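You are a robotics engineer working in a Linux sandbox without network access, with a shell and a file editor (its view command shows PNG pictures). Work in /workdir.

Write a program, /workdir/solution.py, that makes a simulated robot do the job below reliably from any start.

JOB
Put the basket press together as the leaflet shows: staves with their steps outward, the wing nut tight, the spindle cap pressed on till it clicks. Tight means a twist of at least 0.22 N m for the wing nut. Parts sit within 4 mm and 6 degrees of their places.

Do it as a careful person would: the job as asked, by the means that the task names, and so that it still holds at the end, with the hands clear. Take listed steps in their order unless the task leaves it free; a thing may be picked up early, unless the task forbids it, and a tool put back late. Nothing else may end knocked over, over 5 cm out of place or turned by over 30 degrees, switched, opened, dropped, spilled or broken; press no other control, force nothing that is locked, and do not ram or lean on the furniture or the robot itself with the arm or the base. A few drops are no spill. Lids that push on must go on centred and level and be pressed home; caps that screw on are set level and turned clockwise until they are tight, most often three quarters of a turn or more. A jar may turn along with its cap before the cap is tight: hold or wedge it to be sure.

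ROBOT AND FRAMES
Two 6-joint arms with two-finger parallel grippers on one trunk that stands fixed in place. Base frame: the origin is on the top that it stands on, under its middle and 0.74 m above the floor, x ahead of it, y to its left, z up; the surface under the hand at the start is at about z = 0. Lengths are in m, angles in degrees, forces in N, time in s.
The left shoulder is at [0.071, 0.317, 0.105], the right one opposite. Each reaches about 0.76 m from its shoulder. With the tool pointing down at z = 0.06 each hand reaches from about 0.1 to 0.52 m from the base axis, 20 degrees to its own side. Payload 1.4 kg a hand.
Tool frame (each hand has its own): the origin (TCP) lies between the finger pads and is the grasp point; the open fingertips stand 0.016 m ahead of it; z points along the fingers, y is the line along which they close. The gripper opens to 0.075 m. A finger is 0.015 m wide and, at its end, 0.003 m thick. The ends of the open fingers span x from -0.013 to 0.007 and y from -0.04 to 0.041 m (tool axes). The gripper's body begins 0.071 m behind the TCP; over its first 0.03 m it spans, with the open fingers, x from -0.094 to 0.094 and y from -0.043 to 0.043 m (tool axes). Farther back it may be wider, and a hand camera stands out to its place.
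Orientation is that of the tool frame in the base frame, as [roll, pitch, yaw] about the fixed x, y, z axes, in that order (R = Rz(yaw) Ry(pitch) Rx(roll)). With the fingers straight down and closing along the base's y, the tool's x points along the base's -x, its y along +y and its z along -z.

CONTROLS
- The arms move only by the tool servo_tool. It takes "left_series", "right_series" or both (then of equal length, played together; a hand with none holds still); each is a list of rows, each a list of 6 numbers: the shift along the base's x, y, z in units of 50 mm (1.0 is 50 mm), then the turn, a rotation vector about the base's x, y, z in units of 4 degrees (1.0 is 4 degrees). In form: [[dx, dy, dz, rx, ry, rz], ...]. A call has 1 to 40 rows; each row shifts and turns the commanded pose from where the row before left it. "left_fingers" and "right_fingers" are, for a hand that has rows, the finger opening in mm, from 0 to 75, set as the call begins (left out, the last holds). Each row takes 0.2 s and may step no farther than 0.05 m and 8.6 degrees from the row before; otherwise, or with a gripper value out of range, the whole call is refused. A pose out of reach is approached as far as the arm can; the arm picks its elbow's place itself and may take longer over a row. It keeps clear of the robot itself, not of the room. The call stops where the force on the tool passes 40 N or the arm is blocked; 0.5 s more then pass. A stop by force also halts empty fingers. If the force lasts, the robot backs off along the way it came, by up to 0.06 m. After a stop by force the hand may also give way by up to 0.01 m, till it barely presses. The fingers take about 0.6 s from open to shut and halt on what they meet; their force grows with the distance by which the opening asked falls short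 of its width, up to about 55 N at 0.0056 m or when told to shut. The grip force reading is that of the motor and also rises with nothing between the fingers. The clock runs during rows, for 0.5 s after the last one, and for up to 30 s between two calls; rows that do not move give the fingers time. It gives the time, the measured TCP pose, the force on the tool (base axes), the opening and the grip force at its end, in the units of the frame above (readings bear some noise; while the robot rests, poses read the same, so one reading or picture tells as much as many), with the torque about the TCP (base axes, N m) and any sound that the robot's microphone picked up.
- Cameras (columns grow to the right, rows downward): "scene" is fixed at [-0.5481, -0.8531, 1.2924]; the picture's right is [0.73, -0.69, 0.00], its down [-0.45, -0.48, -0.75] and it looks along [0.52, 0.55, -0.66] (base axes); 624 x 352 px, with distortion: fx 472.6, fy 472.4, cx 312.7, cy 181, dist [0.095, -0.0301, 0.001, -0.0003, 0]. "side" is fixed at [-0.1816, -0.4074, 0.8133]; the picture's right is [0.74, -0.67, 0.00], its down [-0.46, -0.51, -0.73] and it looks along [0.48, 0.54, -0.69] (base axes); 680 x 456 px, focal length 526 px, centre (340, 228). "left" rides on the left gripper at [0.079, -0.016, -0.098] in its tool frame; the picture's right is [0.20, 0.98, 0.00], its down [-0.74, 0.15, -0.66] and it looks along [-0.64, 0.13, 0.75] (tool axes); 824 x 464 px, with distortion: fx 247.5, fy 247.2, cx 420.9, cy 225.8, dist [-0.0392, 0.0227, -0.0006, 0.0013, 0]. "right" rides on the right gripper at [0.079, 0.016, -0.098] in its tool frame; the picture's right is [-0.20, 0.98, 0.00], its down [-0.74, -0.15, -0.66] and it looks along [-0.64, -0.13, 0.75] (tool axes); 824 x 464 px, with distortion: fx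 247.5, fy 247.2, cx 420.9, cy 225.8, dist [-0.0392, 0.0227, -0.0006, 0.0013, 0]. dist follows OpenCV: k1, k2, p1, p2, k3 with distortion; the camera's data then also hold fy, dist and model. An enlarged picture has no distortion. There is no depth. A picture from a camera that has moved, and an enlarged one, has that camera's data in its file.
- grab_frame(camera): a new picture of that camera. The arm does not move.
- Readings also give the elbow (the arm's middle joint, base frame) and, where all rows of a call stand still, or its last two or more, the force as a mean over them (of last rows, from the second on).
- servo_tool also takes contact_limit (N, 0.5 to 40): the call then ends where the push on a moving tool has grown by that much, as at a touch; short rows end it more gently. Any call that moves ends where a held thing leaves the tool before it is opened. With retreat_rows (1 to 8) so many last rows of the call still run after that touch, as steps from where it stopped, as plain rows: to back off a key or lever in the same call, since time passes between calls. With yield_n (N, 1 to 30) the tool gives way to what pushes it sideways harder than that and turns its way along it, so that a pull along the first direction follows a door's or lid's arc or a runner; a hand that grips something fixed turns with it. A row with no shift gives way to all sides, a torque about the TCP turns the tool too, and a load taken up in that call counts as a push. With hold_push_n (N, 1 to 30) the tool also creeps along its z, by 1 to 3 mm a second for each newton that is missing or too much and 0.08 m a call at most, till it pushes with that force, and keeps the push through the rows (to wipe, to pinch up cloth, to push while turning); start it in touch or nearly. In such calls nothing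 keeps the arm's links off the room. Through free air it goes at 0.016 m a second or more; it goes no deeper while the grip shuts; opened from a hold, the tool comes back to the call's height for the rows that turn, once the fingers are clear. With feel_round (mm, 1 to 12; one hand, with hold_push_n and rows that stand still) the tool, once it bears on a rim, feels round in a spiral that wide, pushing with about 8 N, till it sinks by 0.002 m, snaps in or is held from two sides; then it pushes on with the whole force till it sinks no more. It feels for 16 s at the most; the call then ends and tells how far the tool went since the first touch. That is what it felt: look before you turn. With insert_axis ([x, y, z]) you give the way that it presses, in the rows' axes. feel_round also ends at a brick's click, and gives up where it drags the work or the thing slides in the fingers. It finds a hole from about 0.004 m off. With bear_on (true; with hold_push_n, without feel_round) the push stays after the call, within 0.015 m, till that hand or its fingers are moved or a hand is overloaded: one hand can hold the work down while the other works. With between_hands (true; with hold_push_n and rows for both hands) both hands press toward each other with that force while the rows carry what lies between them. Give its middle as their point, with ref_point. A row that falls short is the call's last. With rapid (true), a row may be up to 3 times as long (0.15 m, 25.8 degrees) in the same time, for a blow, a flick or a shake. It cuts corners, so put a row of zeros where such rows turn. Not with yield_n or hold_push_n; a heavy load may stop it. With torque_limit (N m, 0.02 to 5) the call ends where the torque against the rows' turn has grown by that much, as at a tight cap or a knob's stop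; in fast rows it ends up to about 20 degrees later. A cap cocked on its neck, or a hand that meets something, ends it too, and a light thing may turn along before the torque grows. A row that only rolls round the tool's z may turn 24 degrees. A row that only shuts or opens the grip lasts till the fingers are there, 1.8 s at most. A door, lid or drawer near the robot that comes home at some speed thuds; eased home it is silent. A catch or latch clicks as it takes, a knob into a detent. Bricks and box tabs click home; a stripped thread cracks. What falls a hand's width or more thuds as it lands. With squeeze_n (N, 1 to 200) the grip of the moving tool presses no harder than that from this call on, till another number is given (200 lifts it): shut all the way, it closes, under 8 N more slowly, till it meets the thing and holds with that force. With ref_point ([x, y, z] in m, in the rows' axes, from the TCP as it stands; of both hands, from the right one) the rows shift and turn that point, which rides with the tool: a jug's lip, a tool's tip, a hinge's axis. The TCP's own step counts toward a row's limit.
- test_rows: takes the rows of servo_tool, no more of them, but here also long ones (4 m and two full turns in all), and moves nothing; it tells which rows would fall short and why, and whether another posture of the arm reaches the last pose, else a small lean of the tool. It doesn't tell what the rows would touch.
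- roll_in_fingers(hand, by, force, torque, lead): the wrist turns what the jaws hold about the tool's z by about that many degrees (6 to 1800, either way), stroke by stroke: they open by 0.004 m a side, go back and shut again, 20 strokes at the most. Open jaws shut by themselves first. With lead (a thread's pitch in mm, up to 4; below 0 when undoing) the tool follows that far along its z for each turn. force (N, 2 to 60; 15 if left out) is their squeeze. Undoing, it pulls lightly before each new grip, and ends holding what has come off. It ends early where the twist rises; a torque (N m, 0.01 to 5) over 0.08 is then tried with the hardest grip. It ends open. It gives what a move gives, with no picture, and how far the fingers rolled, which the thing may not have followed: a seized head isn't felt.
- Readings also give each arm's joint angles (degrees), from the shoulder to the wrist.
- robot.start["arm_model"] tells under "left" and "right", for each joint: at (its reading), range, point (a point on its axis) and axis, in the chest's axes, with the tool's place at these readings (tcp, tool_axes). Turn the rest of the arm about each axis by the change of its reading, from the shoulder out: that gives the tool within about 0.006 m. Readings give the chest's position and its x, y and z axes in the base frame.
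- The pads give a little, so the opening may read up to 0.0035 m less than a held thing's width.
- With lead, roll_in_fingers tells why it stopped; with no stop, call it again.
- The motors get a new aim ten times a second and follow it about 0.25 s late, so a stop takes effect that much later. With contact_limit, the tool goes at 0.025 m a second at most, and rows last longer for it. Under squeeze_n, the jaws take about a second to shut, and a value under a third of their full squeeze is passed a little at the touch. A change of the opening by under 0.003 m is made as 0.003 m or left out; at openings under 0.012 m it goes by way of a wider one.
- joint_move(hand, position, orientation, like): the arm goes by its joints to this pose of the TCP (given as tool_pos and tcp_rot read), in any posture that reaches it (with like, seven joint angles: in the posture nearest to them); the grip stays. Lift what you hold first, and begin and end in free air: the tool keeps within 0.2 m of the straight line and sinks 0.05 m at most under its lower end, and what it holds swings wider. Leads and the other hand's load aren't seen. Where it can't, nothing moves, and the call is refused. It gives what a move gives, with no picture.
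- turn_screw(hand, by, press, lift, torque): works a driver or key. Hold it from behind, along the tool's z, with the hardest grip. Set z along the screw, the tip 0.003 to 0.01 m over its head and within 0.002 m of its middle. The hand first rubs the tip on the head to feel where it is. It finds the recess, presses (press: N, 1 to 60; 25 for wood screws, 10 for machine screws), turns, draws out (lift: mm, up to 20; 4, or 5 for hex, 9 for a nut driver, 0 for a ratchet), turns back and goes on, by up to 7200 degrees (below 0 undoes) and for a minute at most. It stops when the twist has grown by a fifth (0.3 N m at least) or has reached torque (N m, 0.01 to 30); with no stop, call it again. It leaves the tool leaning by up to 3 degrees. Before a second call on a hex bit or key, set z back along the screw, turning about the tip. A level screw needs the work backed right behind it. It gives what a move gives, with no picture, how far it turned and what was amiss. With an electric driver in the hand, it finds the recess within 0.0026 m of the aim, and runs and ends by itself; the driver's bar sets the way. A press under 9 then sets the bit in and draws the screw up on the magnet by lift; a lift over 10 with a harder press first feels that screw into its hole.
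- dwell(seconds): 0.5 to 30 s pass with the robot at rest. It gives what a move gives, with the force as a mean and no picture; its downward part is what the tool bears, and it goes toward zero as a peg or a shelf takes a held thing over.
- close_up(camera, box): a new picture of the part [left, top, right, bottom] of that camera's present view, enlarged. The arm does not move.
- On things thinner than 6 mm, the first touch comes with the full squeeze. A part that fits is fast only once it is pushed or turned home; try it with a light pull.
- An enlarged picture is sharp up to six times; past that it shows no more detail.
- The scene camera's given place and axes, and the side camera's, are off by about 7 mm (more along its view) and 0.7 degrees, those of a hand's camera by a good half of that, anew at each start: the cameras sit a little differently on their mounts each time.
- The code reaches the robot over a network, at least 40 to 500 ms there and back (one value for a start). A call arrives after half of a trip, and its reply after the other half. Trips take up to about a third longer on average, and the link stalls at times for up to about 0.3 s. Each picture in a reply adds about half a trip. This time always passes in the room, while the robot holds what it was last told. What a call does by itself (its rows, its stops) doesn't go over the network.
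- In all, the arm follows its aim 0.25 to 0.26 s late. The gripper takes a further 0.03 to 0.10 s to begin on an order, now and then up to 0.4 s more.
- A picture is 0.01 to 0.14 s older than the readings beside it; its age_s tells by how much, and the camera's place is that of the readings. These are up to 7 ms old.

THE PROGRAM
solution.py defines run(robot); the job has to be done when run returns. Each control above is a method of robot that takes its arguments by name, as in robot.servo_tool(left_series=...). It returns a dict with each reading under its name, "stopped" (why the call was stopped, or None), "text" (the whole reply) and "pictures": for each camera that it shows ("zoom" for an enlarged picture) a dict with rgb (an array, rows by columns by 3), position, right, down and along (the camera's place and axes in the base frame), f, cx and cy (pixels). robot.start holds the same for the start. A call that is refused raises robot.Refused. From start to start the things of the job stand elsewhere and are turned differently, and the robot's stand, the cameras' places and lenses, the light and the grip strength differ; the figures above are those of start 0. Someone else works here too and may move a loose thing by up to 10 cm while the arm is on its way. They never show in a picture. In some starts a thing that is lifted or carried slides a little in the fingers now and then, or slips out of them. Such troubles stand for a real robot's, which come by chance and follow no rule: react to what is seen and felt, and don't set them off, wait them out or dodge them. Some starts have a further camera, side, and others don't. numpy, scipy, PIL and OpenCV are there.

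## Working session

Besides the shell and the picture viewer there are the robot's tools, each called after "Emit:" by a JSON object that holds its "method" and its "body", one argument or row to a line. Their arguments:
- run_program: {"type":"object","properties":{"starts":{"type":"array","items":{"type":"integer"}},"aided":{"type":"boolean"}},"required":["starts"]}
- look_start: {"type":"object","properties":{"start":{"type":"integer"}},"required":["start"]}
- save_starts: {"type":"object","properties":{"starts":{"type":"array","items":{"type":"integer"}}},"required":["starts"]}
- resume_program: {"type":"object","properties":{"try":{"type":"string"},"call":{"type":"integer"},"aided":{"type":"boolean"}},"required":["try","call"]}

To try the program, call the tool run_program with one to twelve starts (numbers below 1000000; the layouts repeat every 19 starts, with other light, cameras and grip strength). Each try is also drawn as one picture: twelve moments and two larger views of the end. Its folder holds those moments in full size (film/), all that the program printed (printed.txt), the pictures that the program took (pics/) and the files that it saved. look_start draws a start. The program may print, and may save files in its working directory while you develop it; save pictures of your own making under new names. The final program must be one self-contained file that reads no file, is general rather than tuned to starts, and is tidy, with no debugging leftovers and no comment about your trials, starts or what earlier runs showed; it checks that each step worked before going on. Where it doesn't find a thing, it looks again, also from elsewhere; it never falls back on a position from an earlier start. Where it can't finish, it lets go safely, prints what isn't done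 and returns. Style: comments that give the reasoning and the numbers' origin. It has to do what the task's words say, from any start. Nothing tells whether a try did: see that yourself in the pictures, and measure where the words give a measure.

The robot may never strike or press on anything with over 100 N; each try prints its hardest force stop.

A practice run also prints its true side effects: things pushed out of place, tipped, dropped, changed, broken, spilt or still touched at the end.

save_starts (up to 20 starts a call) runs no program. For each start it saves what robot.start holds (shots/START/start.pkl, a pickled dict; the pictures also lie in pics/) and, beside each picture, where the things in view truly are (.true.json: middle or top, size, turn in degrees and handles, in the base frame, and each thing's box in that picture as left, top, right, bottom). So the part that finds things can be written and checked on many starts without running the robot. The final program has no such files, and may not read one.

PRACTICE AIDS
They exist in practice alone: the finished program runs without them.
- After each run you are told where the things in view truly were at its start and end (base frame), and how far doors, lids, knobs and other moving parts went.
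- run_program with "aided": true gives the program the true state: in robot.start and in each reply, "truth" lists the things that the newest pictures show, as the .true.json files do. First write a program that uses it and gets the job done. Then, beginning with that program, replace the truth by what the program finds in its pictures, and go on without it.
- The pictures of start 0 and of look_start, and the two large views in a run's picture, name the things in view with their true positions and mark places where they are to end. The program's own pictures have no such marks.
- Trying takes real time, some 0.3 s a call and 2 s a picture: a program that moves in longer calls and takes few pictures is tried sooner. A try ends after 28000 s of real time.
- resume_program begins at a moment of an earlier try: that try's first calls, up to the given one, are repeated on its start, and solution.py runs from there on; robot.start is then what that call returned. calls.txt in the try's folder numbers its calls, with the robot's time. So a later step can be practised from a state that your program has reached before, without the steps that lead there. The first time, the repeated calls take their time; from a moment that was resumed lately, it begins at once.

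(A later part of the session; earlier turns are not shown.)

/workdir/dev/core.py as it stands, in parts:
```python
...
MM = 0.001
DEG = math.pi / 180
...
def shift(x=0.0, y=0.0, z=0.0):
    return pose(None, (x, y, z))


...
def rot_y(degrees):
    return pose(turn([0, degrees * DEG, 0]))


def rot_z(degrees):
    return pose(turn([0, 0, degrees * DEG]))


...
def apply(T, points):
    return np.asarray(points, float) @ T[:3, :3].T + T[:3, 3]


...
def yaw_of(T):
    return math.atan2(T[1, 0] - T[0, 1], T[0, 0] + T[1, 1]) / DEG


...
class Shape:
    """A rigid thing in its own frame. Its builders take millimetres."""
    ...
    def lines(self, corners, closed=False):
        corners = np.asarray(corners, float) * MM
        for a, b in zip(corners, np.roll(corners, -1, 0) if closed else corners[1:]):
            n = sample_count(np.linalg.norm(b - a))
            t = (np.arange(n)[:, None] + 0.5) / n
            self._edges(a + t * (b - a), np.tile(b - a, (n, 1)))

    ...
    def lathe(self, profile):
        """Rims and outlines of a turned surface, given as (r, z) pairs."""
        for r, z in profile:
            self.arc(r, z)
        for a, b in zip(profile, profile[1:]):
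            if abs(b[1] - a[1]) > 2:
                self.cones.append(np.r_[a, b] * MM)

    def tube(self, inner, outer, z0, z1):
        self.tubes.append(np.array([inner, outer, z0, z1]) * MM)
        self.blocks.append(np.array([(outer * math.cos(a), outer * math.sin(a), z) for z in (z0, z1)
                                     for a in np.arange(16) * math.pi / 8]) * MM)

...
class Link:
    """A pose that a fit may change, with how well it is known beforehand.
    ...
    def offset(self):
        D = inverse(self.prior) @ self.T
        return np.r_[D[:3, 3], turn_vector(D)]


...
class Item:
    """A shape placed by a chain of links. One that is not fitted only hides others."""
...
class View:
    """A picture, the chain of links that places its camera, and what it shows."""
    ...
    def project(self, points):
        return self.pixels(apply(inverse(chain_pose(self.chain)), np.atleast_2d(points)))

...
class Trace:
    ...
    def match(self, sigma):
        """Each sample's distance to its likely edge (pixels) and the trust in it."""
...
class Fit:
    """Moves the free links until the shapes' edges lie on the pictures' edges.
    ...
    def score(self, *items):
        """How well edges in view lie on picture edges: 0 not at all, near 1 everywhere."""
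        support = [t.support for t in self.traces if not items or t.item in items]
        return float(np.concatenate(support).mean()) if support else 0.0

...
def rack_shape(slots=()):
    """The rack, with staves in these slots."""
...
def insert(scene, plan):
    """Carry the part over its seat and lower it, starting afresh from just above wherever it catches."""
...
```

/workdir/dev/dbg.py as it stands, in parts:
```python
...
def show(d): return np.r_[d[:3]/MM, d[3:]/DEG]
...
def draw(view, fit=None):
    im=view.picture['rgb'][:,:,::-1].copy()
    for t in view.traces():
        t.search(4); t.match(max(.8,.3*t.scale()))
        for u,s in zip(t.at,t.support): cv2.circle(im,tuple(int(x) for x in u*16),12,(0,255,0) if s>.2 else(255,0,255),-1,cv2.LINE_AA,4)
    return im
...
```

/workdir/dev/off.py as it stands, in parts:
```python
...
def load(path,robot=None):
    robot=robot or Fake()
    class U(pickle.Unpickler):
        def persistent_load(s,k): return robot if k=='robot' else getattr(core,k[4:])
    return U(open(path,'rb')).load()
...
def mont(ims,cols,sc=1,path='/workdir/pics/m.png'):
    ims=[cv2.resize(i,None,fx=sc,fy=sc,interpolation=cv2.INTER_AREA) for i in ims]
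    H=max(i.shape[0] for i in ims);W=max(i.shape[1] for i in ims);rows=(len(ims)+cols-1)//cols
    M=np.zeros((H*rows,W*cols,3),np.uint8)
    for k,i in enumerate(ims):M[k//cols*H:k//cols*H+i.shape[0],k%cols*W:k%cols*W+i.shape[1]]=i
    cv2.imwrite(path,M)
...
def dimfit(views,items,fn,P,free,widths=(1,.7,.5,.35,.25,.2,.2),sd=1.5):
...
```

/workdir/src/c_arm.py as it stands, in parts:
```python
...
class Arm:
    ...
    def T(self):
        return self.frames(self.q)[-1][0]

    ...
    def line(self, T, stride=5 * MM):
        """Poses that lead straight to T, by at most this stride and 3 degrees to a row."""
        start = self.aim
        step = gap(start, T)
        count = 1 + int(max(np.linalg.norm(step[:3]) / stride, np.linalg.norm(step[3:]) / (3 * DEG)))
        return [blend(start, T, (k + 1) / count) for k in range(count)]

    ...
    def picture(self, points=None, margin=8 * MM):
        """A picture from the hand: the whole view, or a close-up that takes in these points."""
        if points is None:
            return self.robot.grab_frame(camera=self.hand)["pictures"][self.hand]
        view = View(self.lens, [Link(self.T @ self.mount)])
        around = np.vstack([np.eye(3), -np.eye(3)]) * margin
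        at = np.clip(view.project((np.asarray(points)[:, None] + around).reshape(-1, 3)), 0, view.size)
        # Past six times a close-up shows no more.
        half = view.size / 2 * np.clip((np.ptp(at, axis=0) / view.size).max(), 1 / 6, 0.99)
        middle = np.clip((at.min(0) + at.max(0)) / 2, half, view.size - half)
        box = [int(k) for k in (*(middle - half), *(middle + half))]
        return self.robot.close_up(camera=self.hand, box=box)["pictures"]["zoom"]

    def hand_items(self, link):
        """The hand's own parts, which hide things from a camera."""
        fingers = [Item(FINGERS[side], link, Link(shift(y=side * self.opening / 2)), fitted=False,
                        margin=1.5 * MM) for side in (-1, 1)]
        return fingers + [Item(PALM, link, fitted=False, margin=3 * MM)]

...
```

```bash
cd /workdir/runs; for s in 1 11 16; do echo == $s; grep -E 'spot' 030_start$s/printed.txt | awk '{for(i=3;i<=NF;i++) if($i ~ /^0\./){ if($(i+1)>0.3 || $2=="leaflet") print; break}}' | cut -c1-90; done; ls 030_start16/v*.jpg | wc -l; grep -n -E 'view|spot' 030_start16/printed.txt | head -40 | cut -c1-80
```

```text
== 1
  spot leaflet 0.32 0.28 0.83 [674.82 183.52 132.6 ] -1 0
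  spot leaflet 0.3 0.16 0.35 [ 526.1  -332.98  132.51] 27 0
  spot leaflet 0.29 0.29 0.6 [ 559.85 -171.84  134.04] -7 0
  spot leaflet 0.3 0.49 0.87 [674.23 183.62 134.99] -2 0
  spot wing nut 0.5 0.53 0.99 [192.36 328.45  13.03] 59 0
  spot thrust collar 0.75 0.72 1.0 [181.14 209.55   4.65] 0 0
  spot spindle cap 0.67 0.61 1.0 [128.76 461.    10.49] 0 0
  spot wide hoop 0.49 0.62 1.0 [226.44  24.04   6.54] 69 0
  spot narrow hoop 0.53 0.55 1.0 [410.77   2.66   7.55] 69 0
  spot drain plate 0.53 0.56 1.0 [ 238.76 -189.68   10.75] 0 0
  spot press plate 0.44 0.44 1.0 [ 382.56 -269.69   44.94] 0 0
  spot rack 0.26 0.39 0.72 [361.8  461.69  50.84] 84 0
  spot press plate 0.47 0.5 0.83 [ 382.36 -273.97   45.44] 0 0
  spot rack 0.23 0.48 0.87 [360.65 460.3   49.59] 84 0
== 11
  spot leaflet 0.27 0.3 0.91 [654.01 227.62 132.42] 0 0
  spot leaflet 0.25 0.21 0.83 [634.5  110.61 133.2 ] -5 0
  spot leaflet 0.24 0.26 0.86 [636.15 296.04 133.93] 2 0
  spot leaflet 0.23 0.16 0.59 [597.4  212.86 132.24] -13 0
  spot leaflet 0.21 0.14 0.88 [562.29 -83.11 132.72] -22 0
  spot leaflet 0.21 0.22 0.97 [ 711.94 -164.54  132.58] 15 0
  spot leaflet 0.24 0.37 0.85 [639.51 217.89 134.81] 7 0
  spot leaflet 0.23 0.3 0.8 [662.81 116.63 134.61] 6 0
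  spot leaflet 0.21 0.18 0.58 [ 702.58 -417.04  132.14] 28 0
  spot leaflet 0.24 0.25 0.68 [715.31 -86.7  131.79] 6 0
  spot leaflet 0.24 0.21 0.83 [664.85 185.29 133.03] -6 0
  spot leaflet 0.23 0.35 0.45 [ 703.34 -325.25  131.41] -33 0
  spot rack 0.23 0.42 0.67 [442.68 388.59  49.45] 93 0
  spot wing nut 0.53 0.5 1.0 [173.96 411.11  13.61] 71 0
  spot thrust collar 0.59 0.57 1.0 [158.7  260.94   4.89] 0 0
  spot wide hoop 0.59 0.6 1.0 [208.6    3.83   8.13] 69 0
  spot narrow hoop 0.61 0.66 1.0 [416.85   3.76   6.8 ] 98 0
  spot press plate 0.23 0.47 0.34 [ 409.68 -232.96   44.27] 0 0
  spot rack 0.28 0.38 0.69 [442.86 386.45  50.72] 93 0
  spot spindle cap 0.33 0.32 1.0 [400.39 491.93  10.6 ] 0 0
  spot press plate 0.45 0.53 0.95 [ 408.75 -232.24   43.95] 0 0
  spot drain plate 0.56 0.55 1.0 [ 196.57 -225.38   10.14] 0 0
  spot spindle cap 0.63 0.53 1.0 [245.76 439.95  10.69] 0 0
  spot rack 0.31 0.41 0.71 [444.41 386.7   51.46] 93 0
  spot rack 0.22 0.31 0.86 [441.19 448.93  51.55] 93 0
  spot rack 0.2 0.4 0.53 [446.78 325.4   51.93] 93 0
  spot rack 0.24 0.43 0.65 [441.82 386.59  49.29] 93 0
  spot rack 0.28 0.48 0.69 [447.16 326.58  49.02] 93 0
  spot rack 0.25 0.47 0.83 [444.04 388.57  49.23] 93 0
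  spot rack 0.24 0.39 0.68 [441.33 450.67  49.06] 93 0
  spot rack 0.22 0.41 0.83 [442.6  388.45  49.58] 93 0
== 16
  spot leaflet 0.33 0.16 0.41 [ 552.03 -418.78  132.51] 28 0
  spot leaflet 0.33 0.21 0.5 [ 552.69 -277.35  132.72] 27 0
  spot leaflet 0.32 0.37 0.88 [611.7  226.63 131.75] 0 0
  spot leaflet 0.32 0.21 0.16 [ 519.8 -197.5  132.5] 39 0
  spot leaflet 0.31 0.39 0.61 [606.39 305.71 131.27] 0 0
  spot leaflet 0.31 0.24 0.35 [ 493.43 -300.65  132.57] 18 0
  spot leaflet 0.3 0.37 0.71 [631.69 231.48 135.06] 7 0
  spot leaflet 0.28 0.22 0.95 [ 712.88 -397.95  131.36] -24 0
  spot leaflet 0.27 0.35 0.71 [616.23 125.92 135.44] -5 0
  spot leaflet 0.31 0.27 0.56 [ 721.24 -309.69  131.52] -9 0
  spot leaflet 0.29 0.23 0.55 [ 643.17 -380.01  132.68] -31 0
  spot leaflet 0.28 0.2 0.46 [ 612.96 -459.47  132.36] -20 0
  spot narrow hoop 0.59 0.68 0.93 [422.34 -10.6    6.64] 89 0
  spot wing nut 0.57 0.54 1.0 [145.92 318.12  12.1 ] 122 0
  spot thrust collar 0.6 0.6 1.0 [270.55 334.13   4.46] 0 0
  spot rack 0.22 0.41 0.74 [411.97 442.88  50.85] 75 0
  spot wide hoop 0.55 0.63 0.75 [169.88  18.97   6.25] 65 0
  spot drain plate 0.3 0.47 0.76 [ 238.16 -160.31   11.69] 0 0
  spot drain plate 0.25 0.35 0.08 [544.75 240.25  10.99] 0 0
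  spot drain plate 0.23 0.34 0.09 [544.48 288.32  11.02] 0 0
  spot press plate 0.45 0.39 0.87 [ 466.58 -191.92   46.15] 0 0
  spot drain plate 0.43 0.46 1.0 [ 236.71 -160.45   10.79] 0 0
  spot spindle cap 0.66 0.59 0.8 [209.15 531.94  11.15] 0 0
  spot rack 0.24 0.44 1.0 [413.24 441.46  49.16] 76 0
  spot drain plate 0.56 0.55 1.0 [ 236.33 -161.47   10.94] 0 0
  spot press plate 0.5 0.39 1.0 [ 467.98 -193.45   47.76] 0 0
  spot rack 0.22 0.4 0.76 [412.72 441.08  50.63] 75 0
  spot rack 0.21 0.47 0.97 [413.7  440.82  49.96] 75 0
  spot press plate 0.5 0.37 1.0 [ 467.32 -194.68   46.22] 0 0
  spot rack 0.22 0.48 0.92 [412.93 441.13  50.28] 75 0
  spot rack 0.31 0.58 0.78 [412.77 443.4   50.17] 75 0
119
2:  spot leaflet 0.33 0.16 0.41 [ 552.03 -418.78  132.51] 28 0
3:  spot leaflet 0.33 0.21 0.5 [ 552.69 -277.35  132.72] 27 0
4:  spot leaflet 0.32 0.37 0.88 [611.7  226.63 131.75] 0 0
5:  spot leaflet 0.32 0.21 0.16 [ 519.8 -197.5  132.5] 39 0
6:  spot leaflet 0.31 0.39 0.61 [606.39 305.71 131.27] 0 0
7:  spot leaflet 0.31 0.24 0.35 [ 493.43 -300.65  132.57] 18 0
8:  spot leaflet 0.3 0.37 0.71 [631.69 231.48 135.06] 7 0
9:  spot leaflet 0.28 0.22 0.95 [ 712.88 -397.95  131.36] -24 0
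10:  spot leaflet 0.27 0.35 0.71 [616.23 125.92 135.44] -5 0
11:  spot leaflet 0.31 0.27 0.56 [ 721.24 -309.69  131.52] -9 0
12:  spot leaflet 0.29 0.23 0.55 [ 643.17 -380.01  132.68] -31 0
13:  spot leaflet 0.28 0.2 0.46 [ 612.96 -459.47  132.36] -20 0
14: view 0 left [220.92  64.12 277.36]
15:  spot wide hoop 0.55 0.26 0.87 [423.03  -9.22   1.94] 91 0
16:  spot narrow hoop 0.59 0.68 0.93 [422.34 -10.6    6.64] 89 0
17:  spot press plate 0.25 0.16 0.49 [178.69  59.72  43.95] 0 0
18:  spot press plate 0.21 0.07 0.54 [212.5   37.17  43.96] 0 0
19:  spot drain plate 0.22 0.16 1.0 [148.   311.2   11.86] 0 0
20:  spot wing nut 0.57 0.54 1.0 [145.92 318.12  12.1 ] 122 0
21:  spot thrust collar 0.6 0.6 1.0 [270.55 334.13   4.46] 0 0
22:  spot spindle cap 0.3 0.26 0.79 [209.61  69.63  10.18] 0 0
23:  spot spindle cap 0.22 0.13 0.8 [223.34  17.53  10.54] 0 0
24:  spot spindle cap 0.22 0.16 0.75 [164.68  68.59  10.54] 0 0
25: view 1 left [238.85 301.73 281.35]
26:  spot rack 0.22 0.41 0.74 [411.97 442.88  50.85] 75 0
27:  spot wide hoop 0.55 0.63 0.75 [169.88  18.97   6.25] 65 0
28:  spot press plate 0.27 0.16 1.0 [428.9  375.21  42.94] 0 0
29:  spot press plate 0.2 0.1 1.0 [377.41 374.3   43.7 ] 0 0
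30:  spot drain plate 0.22 0.12 0.88 [485.37 492.05  10.71] 0 0
31:  spot drain plate 0.22 0.14 0.77 [500.61 371.53  12.04] 0 0
32:  spot drain plate 0.22 0.1 1.0 [385.53 373.91  11.05] 0 0
33:  spot spindle cap 0.36 0.25 1.0 [499.96 466.48  10.  ] 0 0
34:  spot spindle cap 0.3 0.22 1.0 [410.96 399.97  10.37] 0 0
35:  spot spindle cap 0.28 0.21 1.0 [433.12 484.83  10.17] 0 0
36: view 2 right [ 278.08 -177.36  296.76]
37:  spot press plate 0.27 0.13 0.6 [ 238.34 -163.04   42.24] 0 0
38:  spot drain plate 0.3 0.47 0.76 [ 238.16 -160.31   11.69] 0 0
39:  spot spindle cap 0.31 0.18 0.8 [ 238.33 -161.89   10.32] 0 0
40:  spot spindle cap 0.24 0.15 0.8 [ 241.29 -131.51   10.62] 0 0
41:  spot spindle cap 0.23 0.16 0.74 [ 268.62 -156.8    10.4 ] 0 0
```

```bash
cd /workdir; cat > dev/f7.py <<'E'
from off import *
def wide(run):
    sc=load(glob.glob(f'/workdir/runs/{run}/state_kit*')[0]);out=[]
    for f in sorted(glob.glob(f'/workdir/runs/{run}/wide_*'),key=lambda f:int(f.split('_')[-1][:-4])): out.append(pickle.load(open(f,'rb')))
    return sc,out
def at(sc,w):
    arm=getattr(sc,w[0]);arm.reading=w[1];arm.opening=w[2];return arm
if __name__=='__main__':
    ims=[]
    for run in('030_start11','030_start16'):
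        sc,W=wide(run)
        for w in W[:2]: ims.append(w[3]['rgb'][:,:,::-1])
    mont(ims,2,.85)
E
cd dev; python3 f7.py; cd ../runs/030_start16; ls v*.jpg | sed -n '28,75p' | tr '\n' ' '
```

```text
v0086_028.jpg v0087_029.jpg v0088_030.jpg v0092_031.jpg v0093_032.jpg v0094_033.jpg v0098_034.jpg v0098_035.jpg v0099_036.jpg v0099_037.jpg v0100_038.jpg v0101_039.jpg v0102_040.jpg v0103_041.jpg v0103_042.jpg v0104_043.jpg v0105_044.jpg v0106_045.jpg v0107_046.jpg v0111_047.jpg v0112_048.jpg v0112_049.jpg v0113_050.jpg v0114_051.jpg v0115_052.jpg v0116_053.jpg v0117_054.jpg v0118_055.jpg v0119_056.jpg v0120_057.jpg v0126_058.jpg v0127_059.jpg v0128_060.jpg v0129_061.jpg v0130_062.jpg v0136_063.jpg v0137_064.jpg v0138_065.jpg v0139_066.jpg v0140_067.jpg v0141_068.jpg v0142_069.jpg v0143_070.jpg v0144_071.jpg v0150_072.jpg v0151_073.jpg v0152_074.jpg v0153_075.jpg 
```

View /workdir/pics/m.png

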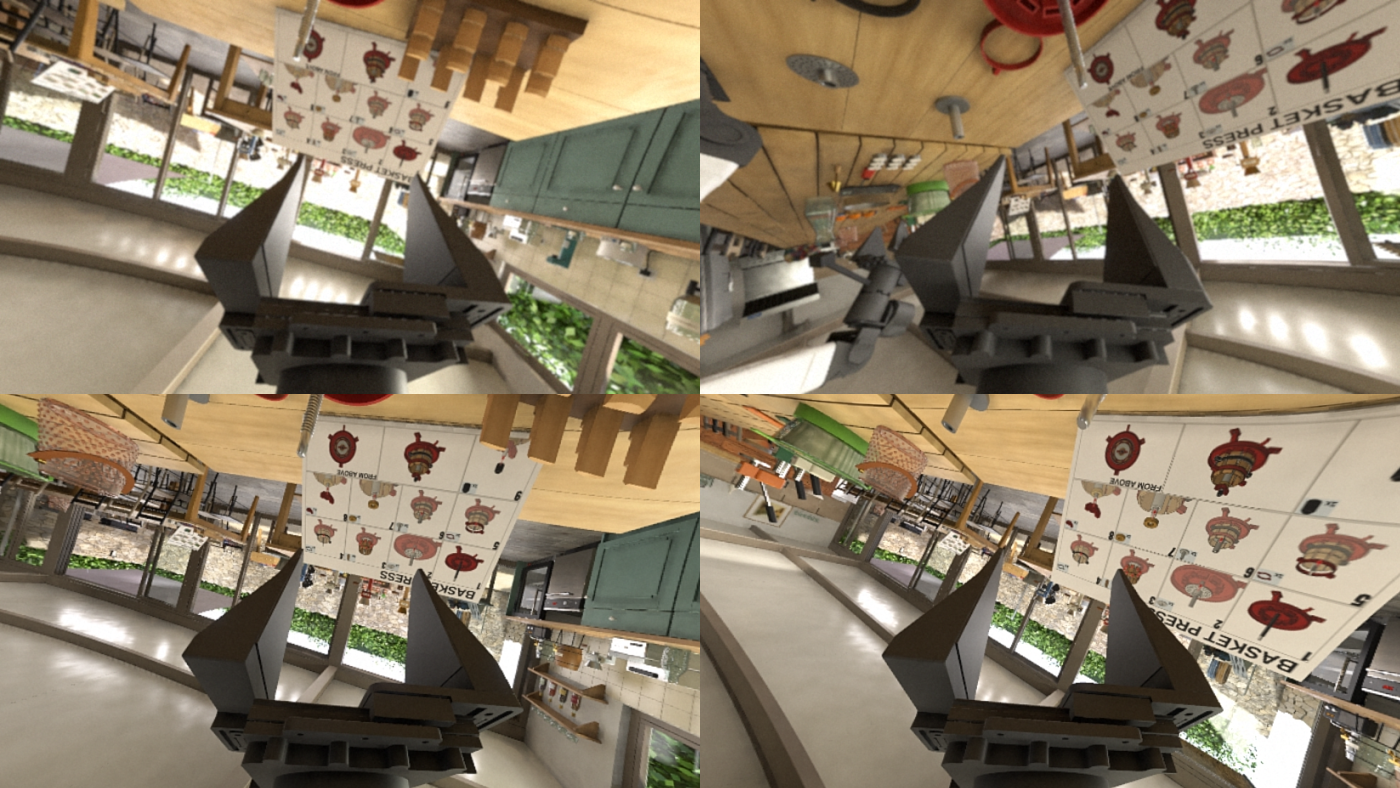

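```bash
cd /workdir/dev; cat > f8.py <<'E'
from f7 import *
def rect(sc,w,T,sc_=1.6):
    arm=at(sc,w);v=View(w[3],[Link(arm.T),Link(arm.mount)])
    s,y=np.meshgrid(np.arange(320,-40,-1/sc_),np.arange(260,-260,-1/sc_),indexing='ij')
    P=np.stack([s*math.sin(20*DEG),y,s*math.cos(20*DEG)],-1)*MM
    a=v.project(apply(T,P.reshape(-1,3))).reshape(*s.shape,2).astype(np.float32)
    im=cv2.remap(w[3]['rgb'][:,:,::-1],a,None,cv2.INTER_CUBIC)
    for yy in range(-250,251,50): cv2.line(im,(int((260-yy)*sc_),0),(int((260-yy)*sc_),10),(255,0,0),1);cv2.putText(im,str(yy),(int((260-yy)*sc_),22),0,.4,(255,0,0))
    for ss in range(0,301,50): cv2.line(im,(0,int((320-ss)*sc_)),(10,int((320-ss)*sc_)),(255,0,0),1);cv2.putText(im,str(ss),(10,int((320-ss)*sc_)),0,.4,(255,0,0))
    return im
if __name__=='__main__':
    sc,W=wide('030_start1');T=[t for t in sc.things if t.name=='leaflet'][0].T;ims=[rect(sc,W[1],T),rect(sc,W[0],T)]
    sc,W=wide('030_start16');T=shift(.6117,.2266)@shift(-.095);ims+=[rect(sc,W[0],T),rect(sc,W[1],T)]
    mont(ims,2,.9)
E
python3 f8.py
```

```text
(no output)
```

View /workdir/pics/m.png

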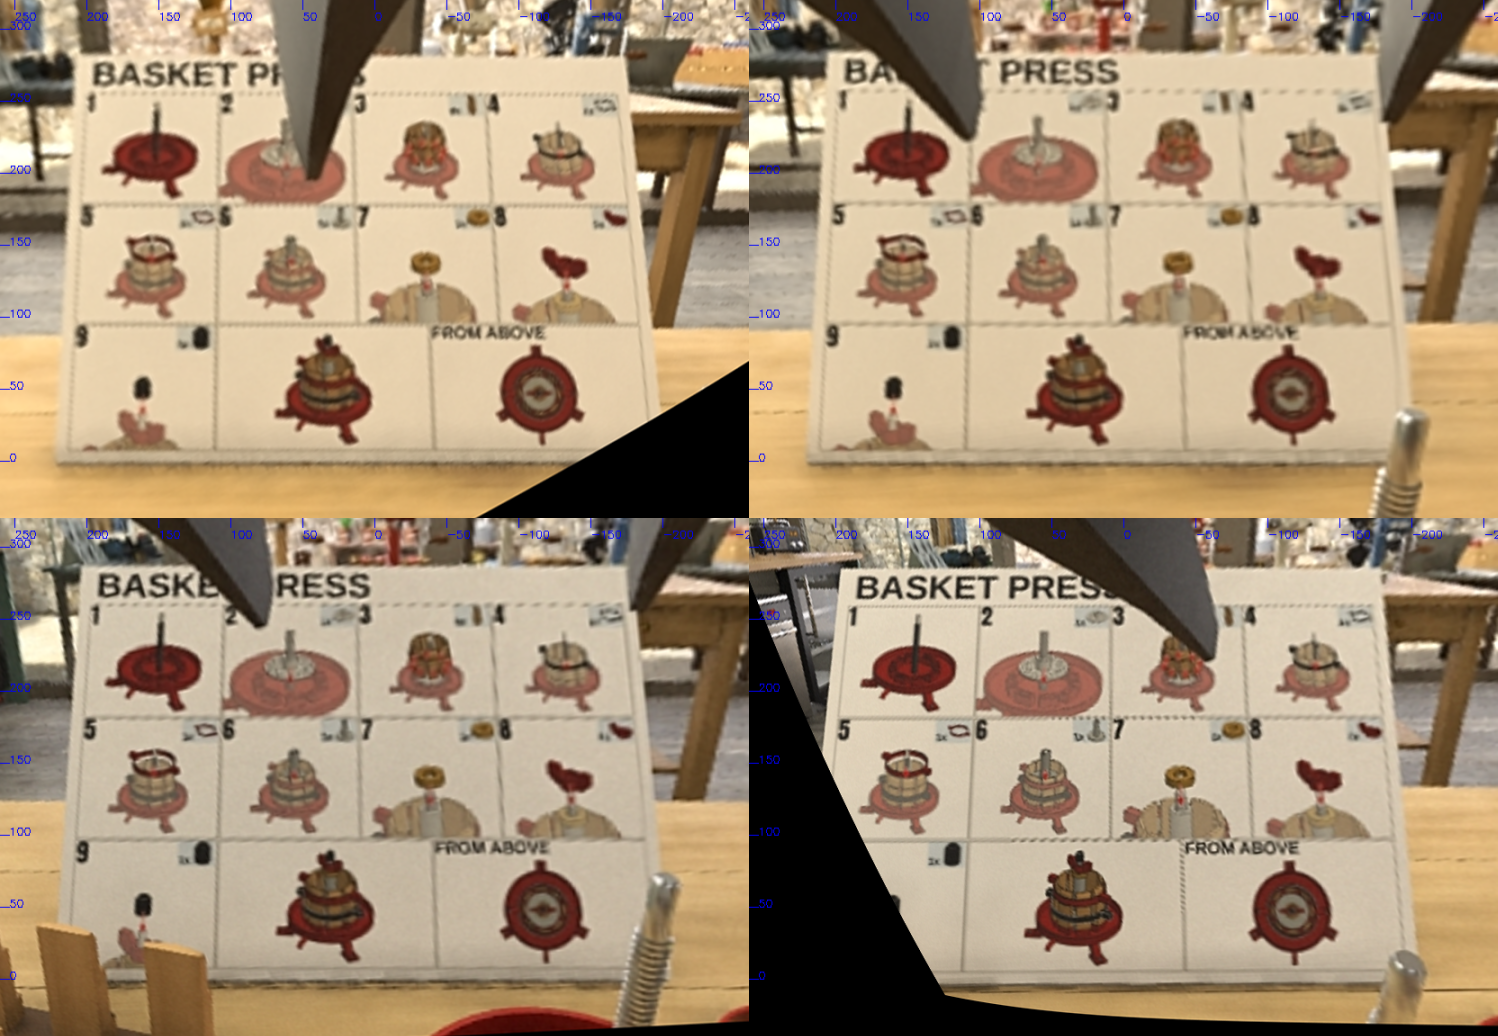

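```bash
cd /workdir/dev; cat > f9.py <<'E'
from f8 import *
def card(lean,L,W,w,s0,s1,s2,s3,c):
    sh=Shape();P=lambda y,s:(s*math.sin(lean*DEG),y,s*math.cos(lean*DEG))
    sh.lines([P(-W,0),P(-W,L),P(W,L),P(W,0)],True)
    for s in(s0,s1,s2,s3): sh.lines([P(-w,s),P(w,s)])
    for y,a,b in((-w,s0,s3),(w,s0,s3),(w/2,s0,s3),(0,s1,s3),(-w/2,s1,s3),(c,s0,s1)): sh.lines([P(y,a),P(y,b)])
    return sh
ims=[]
for run,T,ks in(('030_start1',shift(.579,.194)@rot_z(-2),(0,1)),('030_start16',shift(.517,.237),(0,1,2,3))):
  sc,W=wide(run)
  for lean in(26,30):
    P=dict(lean=lean,L=297.,W=210.,w=202.,s0=8.,s1=97.,s2=185.,s3=270.,c=-51.)
    link=Link(T,(20,20,2,.01,.01,5));views=[];items=[]
    for k in ks:
        arm=at(sc,W[k]);it=Item(card(**P),link);items.append(it);h=Link(arm.T,(1,1,1,.2,.2,.2));views.append(View(W[k][3],[h,Link(arm.mount)],[it]+arm.hand_items(h)))
    f=dimfit(views,items,card,P,['lean','L'],(6,5,4,3),sd=8)
    f=dimfit(views,items,card,P,list(P),(3,2,2,1.5,1,1,1),sd=3);print(Fit(views,(1,)).score(),link.T[:3,3],yaw_of(link.T))
  ims+=[draw(v) for v in views[:2]]
mont(ims,2,.85)
E
python3 f9.py
```

```text
lean=27.77(0.59), L=300.99(1.29)
lean=29.29(0.32), L=302.46(1.44), W=212.19(0.98), w=202.94(0.94), s0=8.92(0.29), s1=93.52(0.51), s2=185.28(0.88), s3=272.86(1.31), c=-51.42(0.58)
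0.45643469194958003 [0.58 0.19 0.  ] -1.150696864957044
lean=28.21(0.58), L=301.22(1.31)
lean=29.30(0.32), L=302.51(1.44), W=212.22(0.98), w=202.95(0.94), s0=8.91(0.29), s1=93.68(0.52), s2=185.29(0.88), s3=272.88(1.31), c=-51.41(0.58)
0.45539560405439755 [0.58 0.19 0.  ] -1.1555897401055701
lean=27.77(0.35), L=301.31(0.62)
lean=29.73(0.20), L=302.82(1.25), W=212.51(0.88), w=202.74(0.84), s0=8.88(0.18), s1=93.87(0.42), s2=185.30(0.77), s3=269.74(1.11), c=-51.34(0.36)
0.4812064918227053 [0.51 0.23 0.  ] 0.726704239270112
lean=27.98(0.35), L=300.66(0.63)
lean=29.63(0.20), L=302.56(1.25), W=212.09(0.88), w=202.38(0.84), s0=8.90(0.18), s1=95.78(0.43), s2=185.24(0.77), s3=270.06(1.11), c=-51.21(0.36)
0.4607510278362118 [0.51 0.23 0.  ] 0.7496035748241815
```

```bash
cd /workdir/runs/030_start16; python3 - <<'E'
import re,glob,cv2,numpy as np,sys
sys.path.insert(0,'/workdir/dev')
from off import mont
L=[l for l in open('printed.txt') if l.startswith('  spot')]
import json
calls=[l.split() for l in open('calls.txt')];cu=[int(c[0]) for c in calls if c[-1]=='close_up']
last=cu[-len(L):];ims=[]
for l,n in zip(L,last):
    m=re.match(r'  spot (rack|press plate|drain plate) (\S+) (\S+)',l)
    if m and float(m.group(3))>.36 and float(m.group(2))>.21 and len(ims)<6 and m.group(1)!='drain plate': ims.append(cv2.imread(sorted(glob.glob(f'v{n:04d}_*.jpg'))[-1]));print(l,end='')
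mont(ims,2,.9)
E
```

```text
  spot rack 0.22 0.41 0.74 [411.97 442.88  50.85] 75 0
  spot press plate 0.45 0.39 0.87 [ 466.58 -191.92   46.15] 0 0
  spot rack 0.24 0.44 1.0 [413.24 441.46  49.16] 76 0
  spot press plate 0.5 0.39 1.0 [ 467.98 -193.45   47.76] 0 0
  spot rack 0.22 0.4 0.76 [412.72 441.08  50.63] 75 0
  spot press plate 0.5 0.37 1.0 [ 467.32 -194.68   46.22] 0 0
```

View /workdir/pics/m.png

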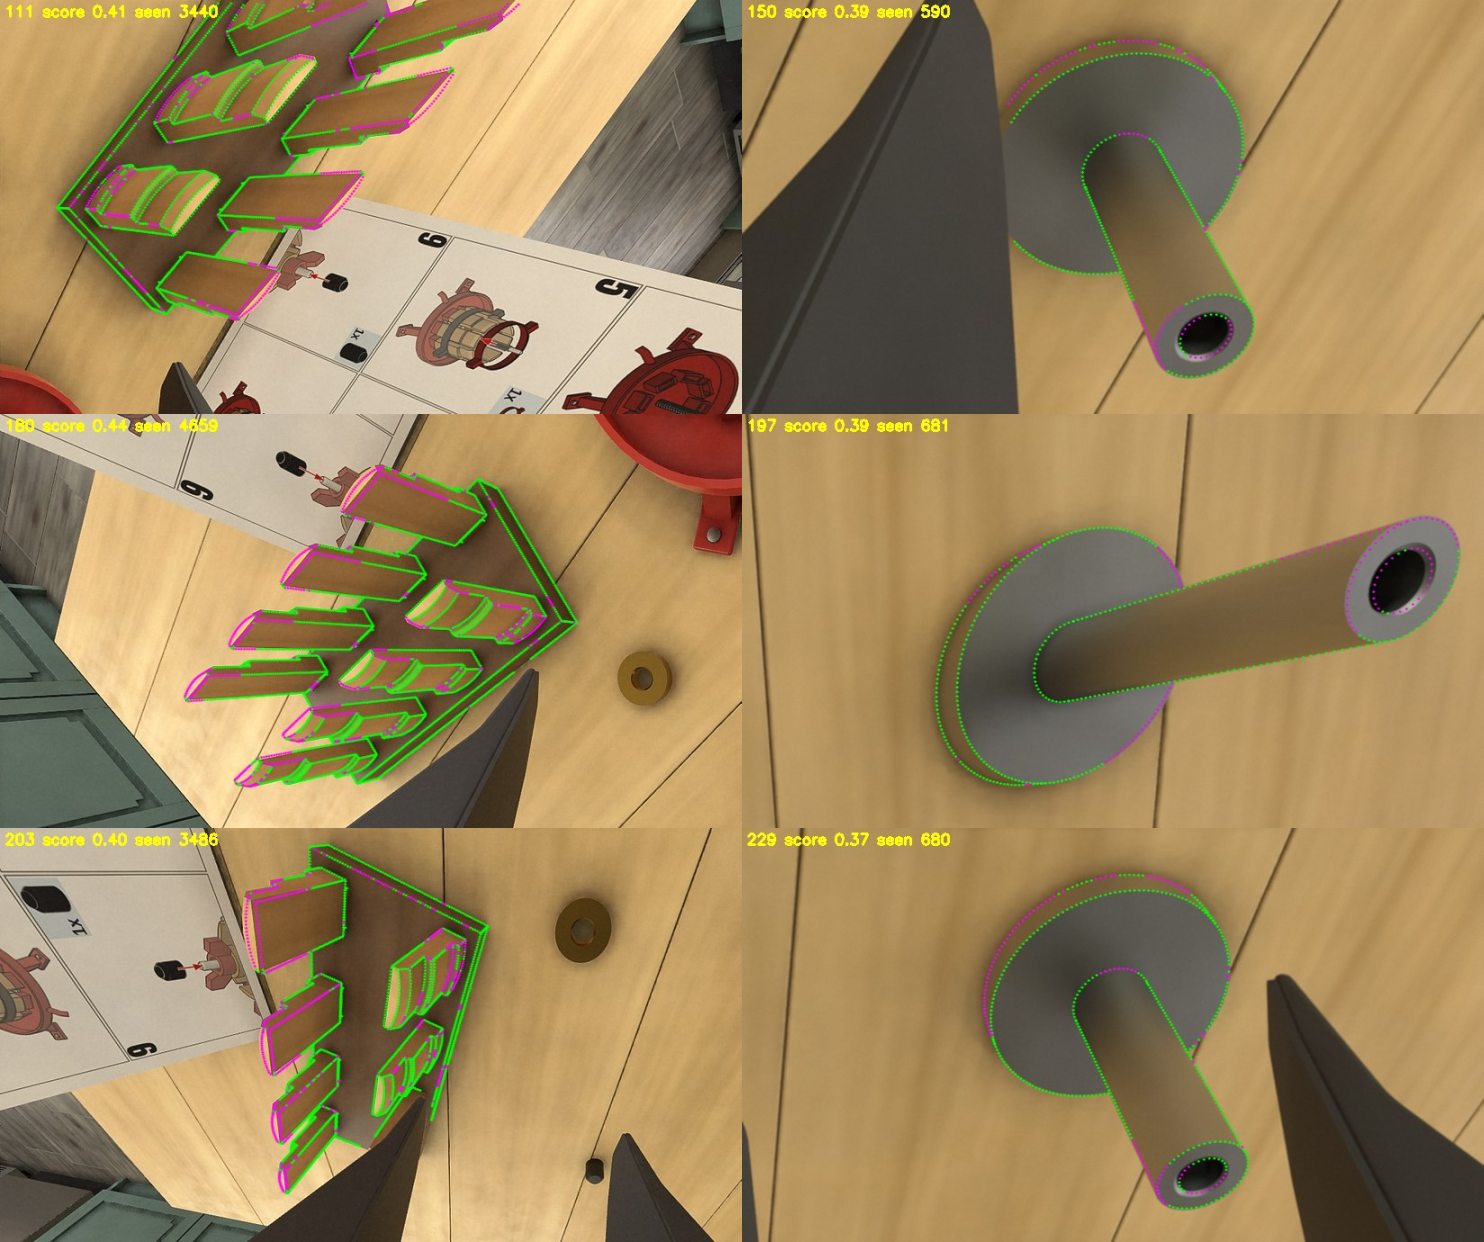

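```bash
cd /workdir/dev; ls ../runs/030_start16/pics | sed -n '40,44p'; cat > f10.py <<'E'
from f7 import *
run='030_start16';sc,W=wide(run)
calls=[l.split() for l in open(f'../runs/{run}/calls.txt')];pc=[int(c[0]) for c in calls if c[-1] in('close_up','grab_frame')]
files=[f for f in sorted(glob.glob(f'../runs/{run}/pics/*.png')) if not os.path.basename(f).startswith('000')];print(len(pc),len(files))
wn=sorted(int(f.split('_')[-1][:-4]) for f in glob.glob(f'../runs/{run}/wide_*'))
def view(n,items):
    arm=at(sc,W[max(i for i,k in enumerate(wn) if k<n)]);h=Link(arm.T,(2,2,2,.5,.5,.5));return View(pic(files[pc.index(n)]),[h,Link(arm.mount)],items+arm.hand_items(h))
def plate(r,t,hub,H,b):
    p=Shape();p.lathe([(r,0),(r,t)]);p.lathe([(hub,t),(hub,H),(b,H)]);p.tube(6.7,r,0,t);p.tube(6.7,hub,0,H);return p
P=dict(r=40.,t=9.,hub=12.8,H=88.,b=8.);link=Link(shift(.4675,-.194),(5,5,3,1,1,.01));items=[Item(plate(**P),link) for _ in range(3)];views=[view(n,[it]) for n,it in zip((150,197,229),items)]
Fit(views,(3,2));f=dimfit(views,items,plate,P,['t','hub','H','b']);print(f.score(),show(link.offset()))
ims=[draw(v) for v in views[1:]]
def rack(a,lean,z):
    r=rack_shape([rot_z(s)@shift(a*MM,y*MM,z*MM)@rot_y(lean) for s in(90,-90) for y in(-93,-31,31,93)]);return r
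P=dict(a=34.,lean=1.,z=6.);link=Link(shift(.413,.4415)@rot_z(75),(5,5,3,1,1,3));items=[Item(rack(**P),link) for _ in range(3)];views=[view(n,[it]) for n,it in zip((111,180,203),items)]
Fit(views,(3,2));f=dimfit(views,items,rack,P,list(P));print(f.score(),show(link.offset()))
mont(ims+[draw(v) for v in views[1:]],2,.8)
E
python3 f10.py
```

```text
064_zoom.png
068_zoom.json
068_zoom.png
072_zoom.json
072_zoom.png
138 138
t=11.23(0.11), hub=12.97(0.02), H=90.42(0.20), b=7.54(0.04)
0.5272802536342632 [-0.07  0.5   0.43  0.01 -0.48  0.  ]
a=33.11(0.05), lean=1.22(0.03), z=5.93(0.12)
0.6225253547765265 [ 0.14  0.45  0.38  0.18 -0.05  0.57]
```

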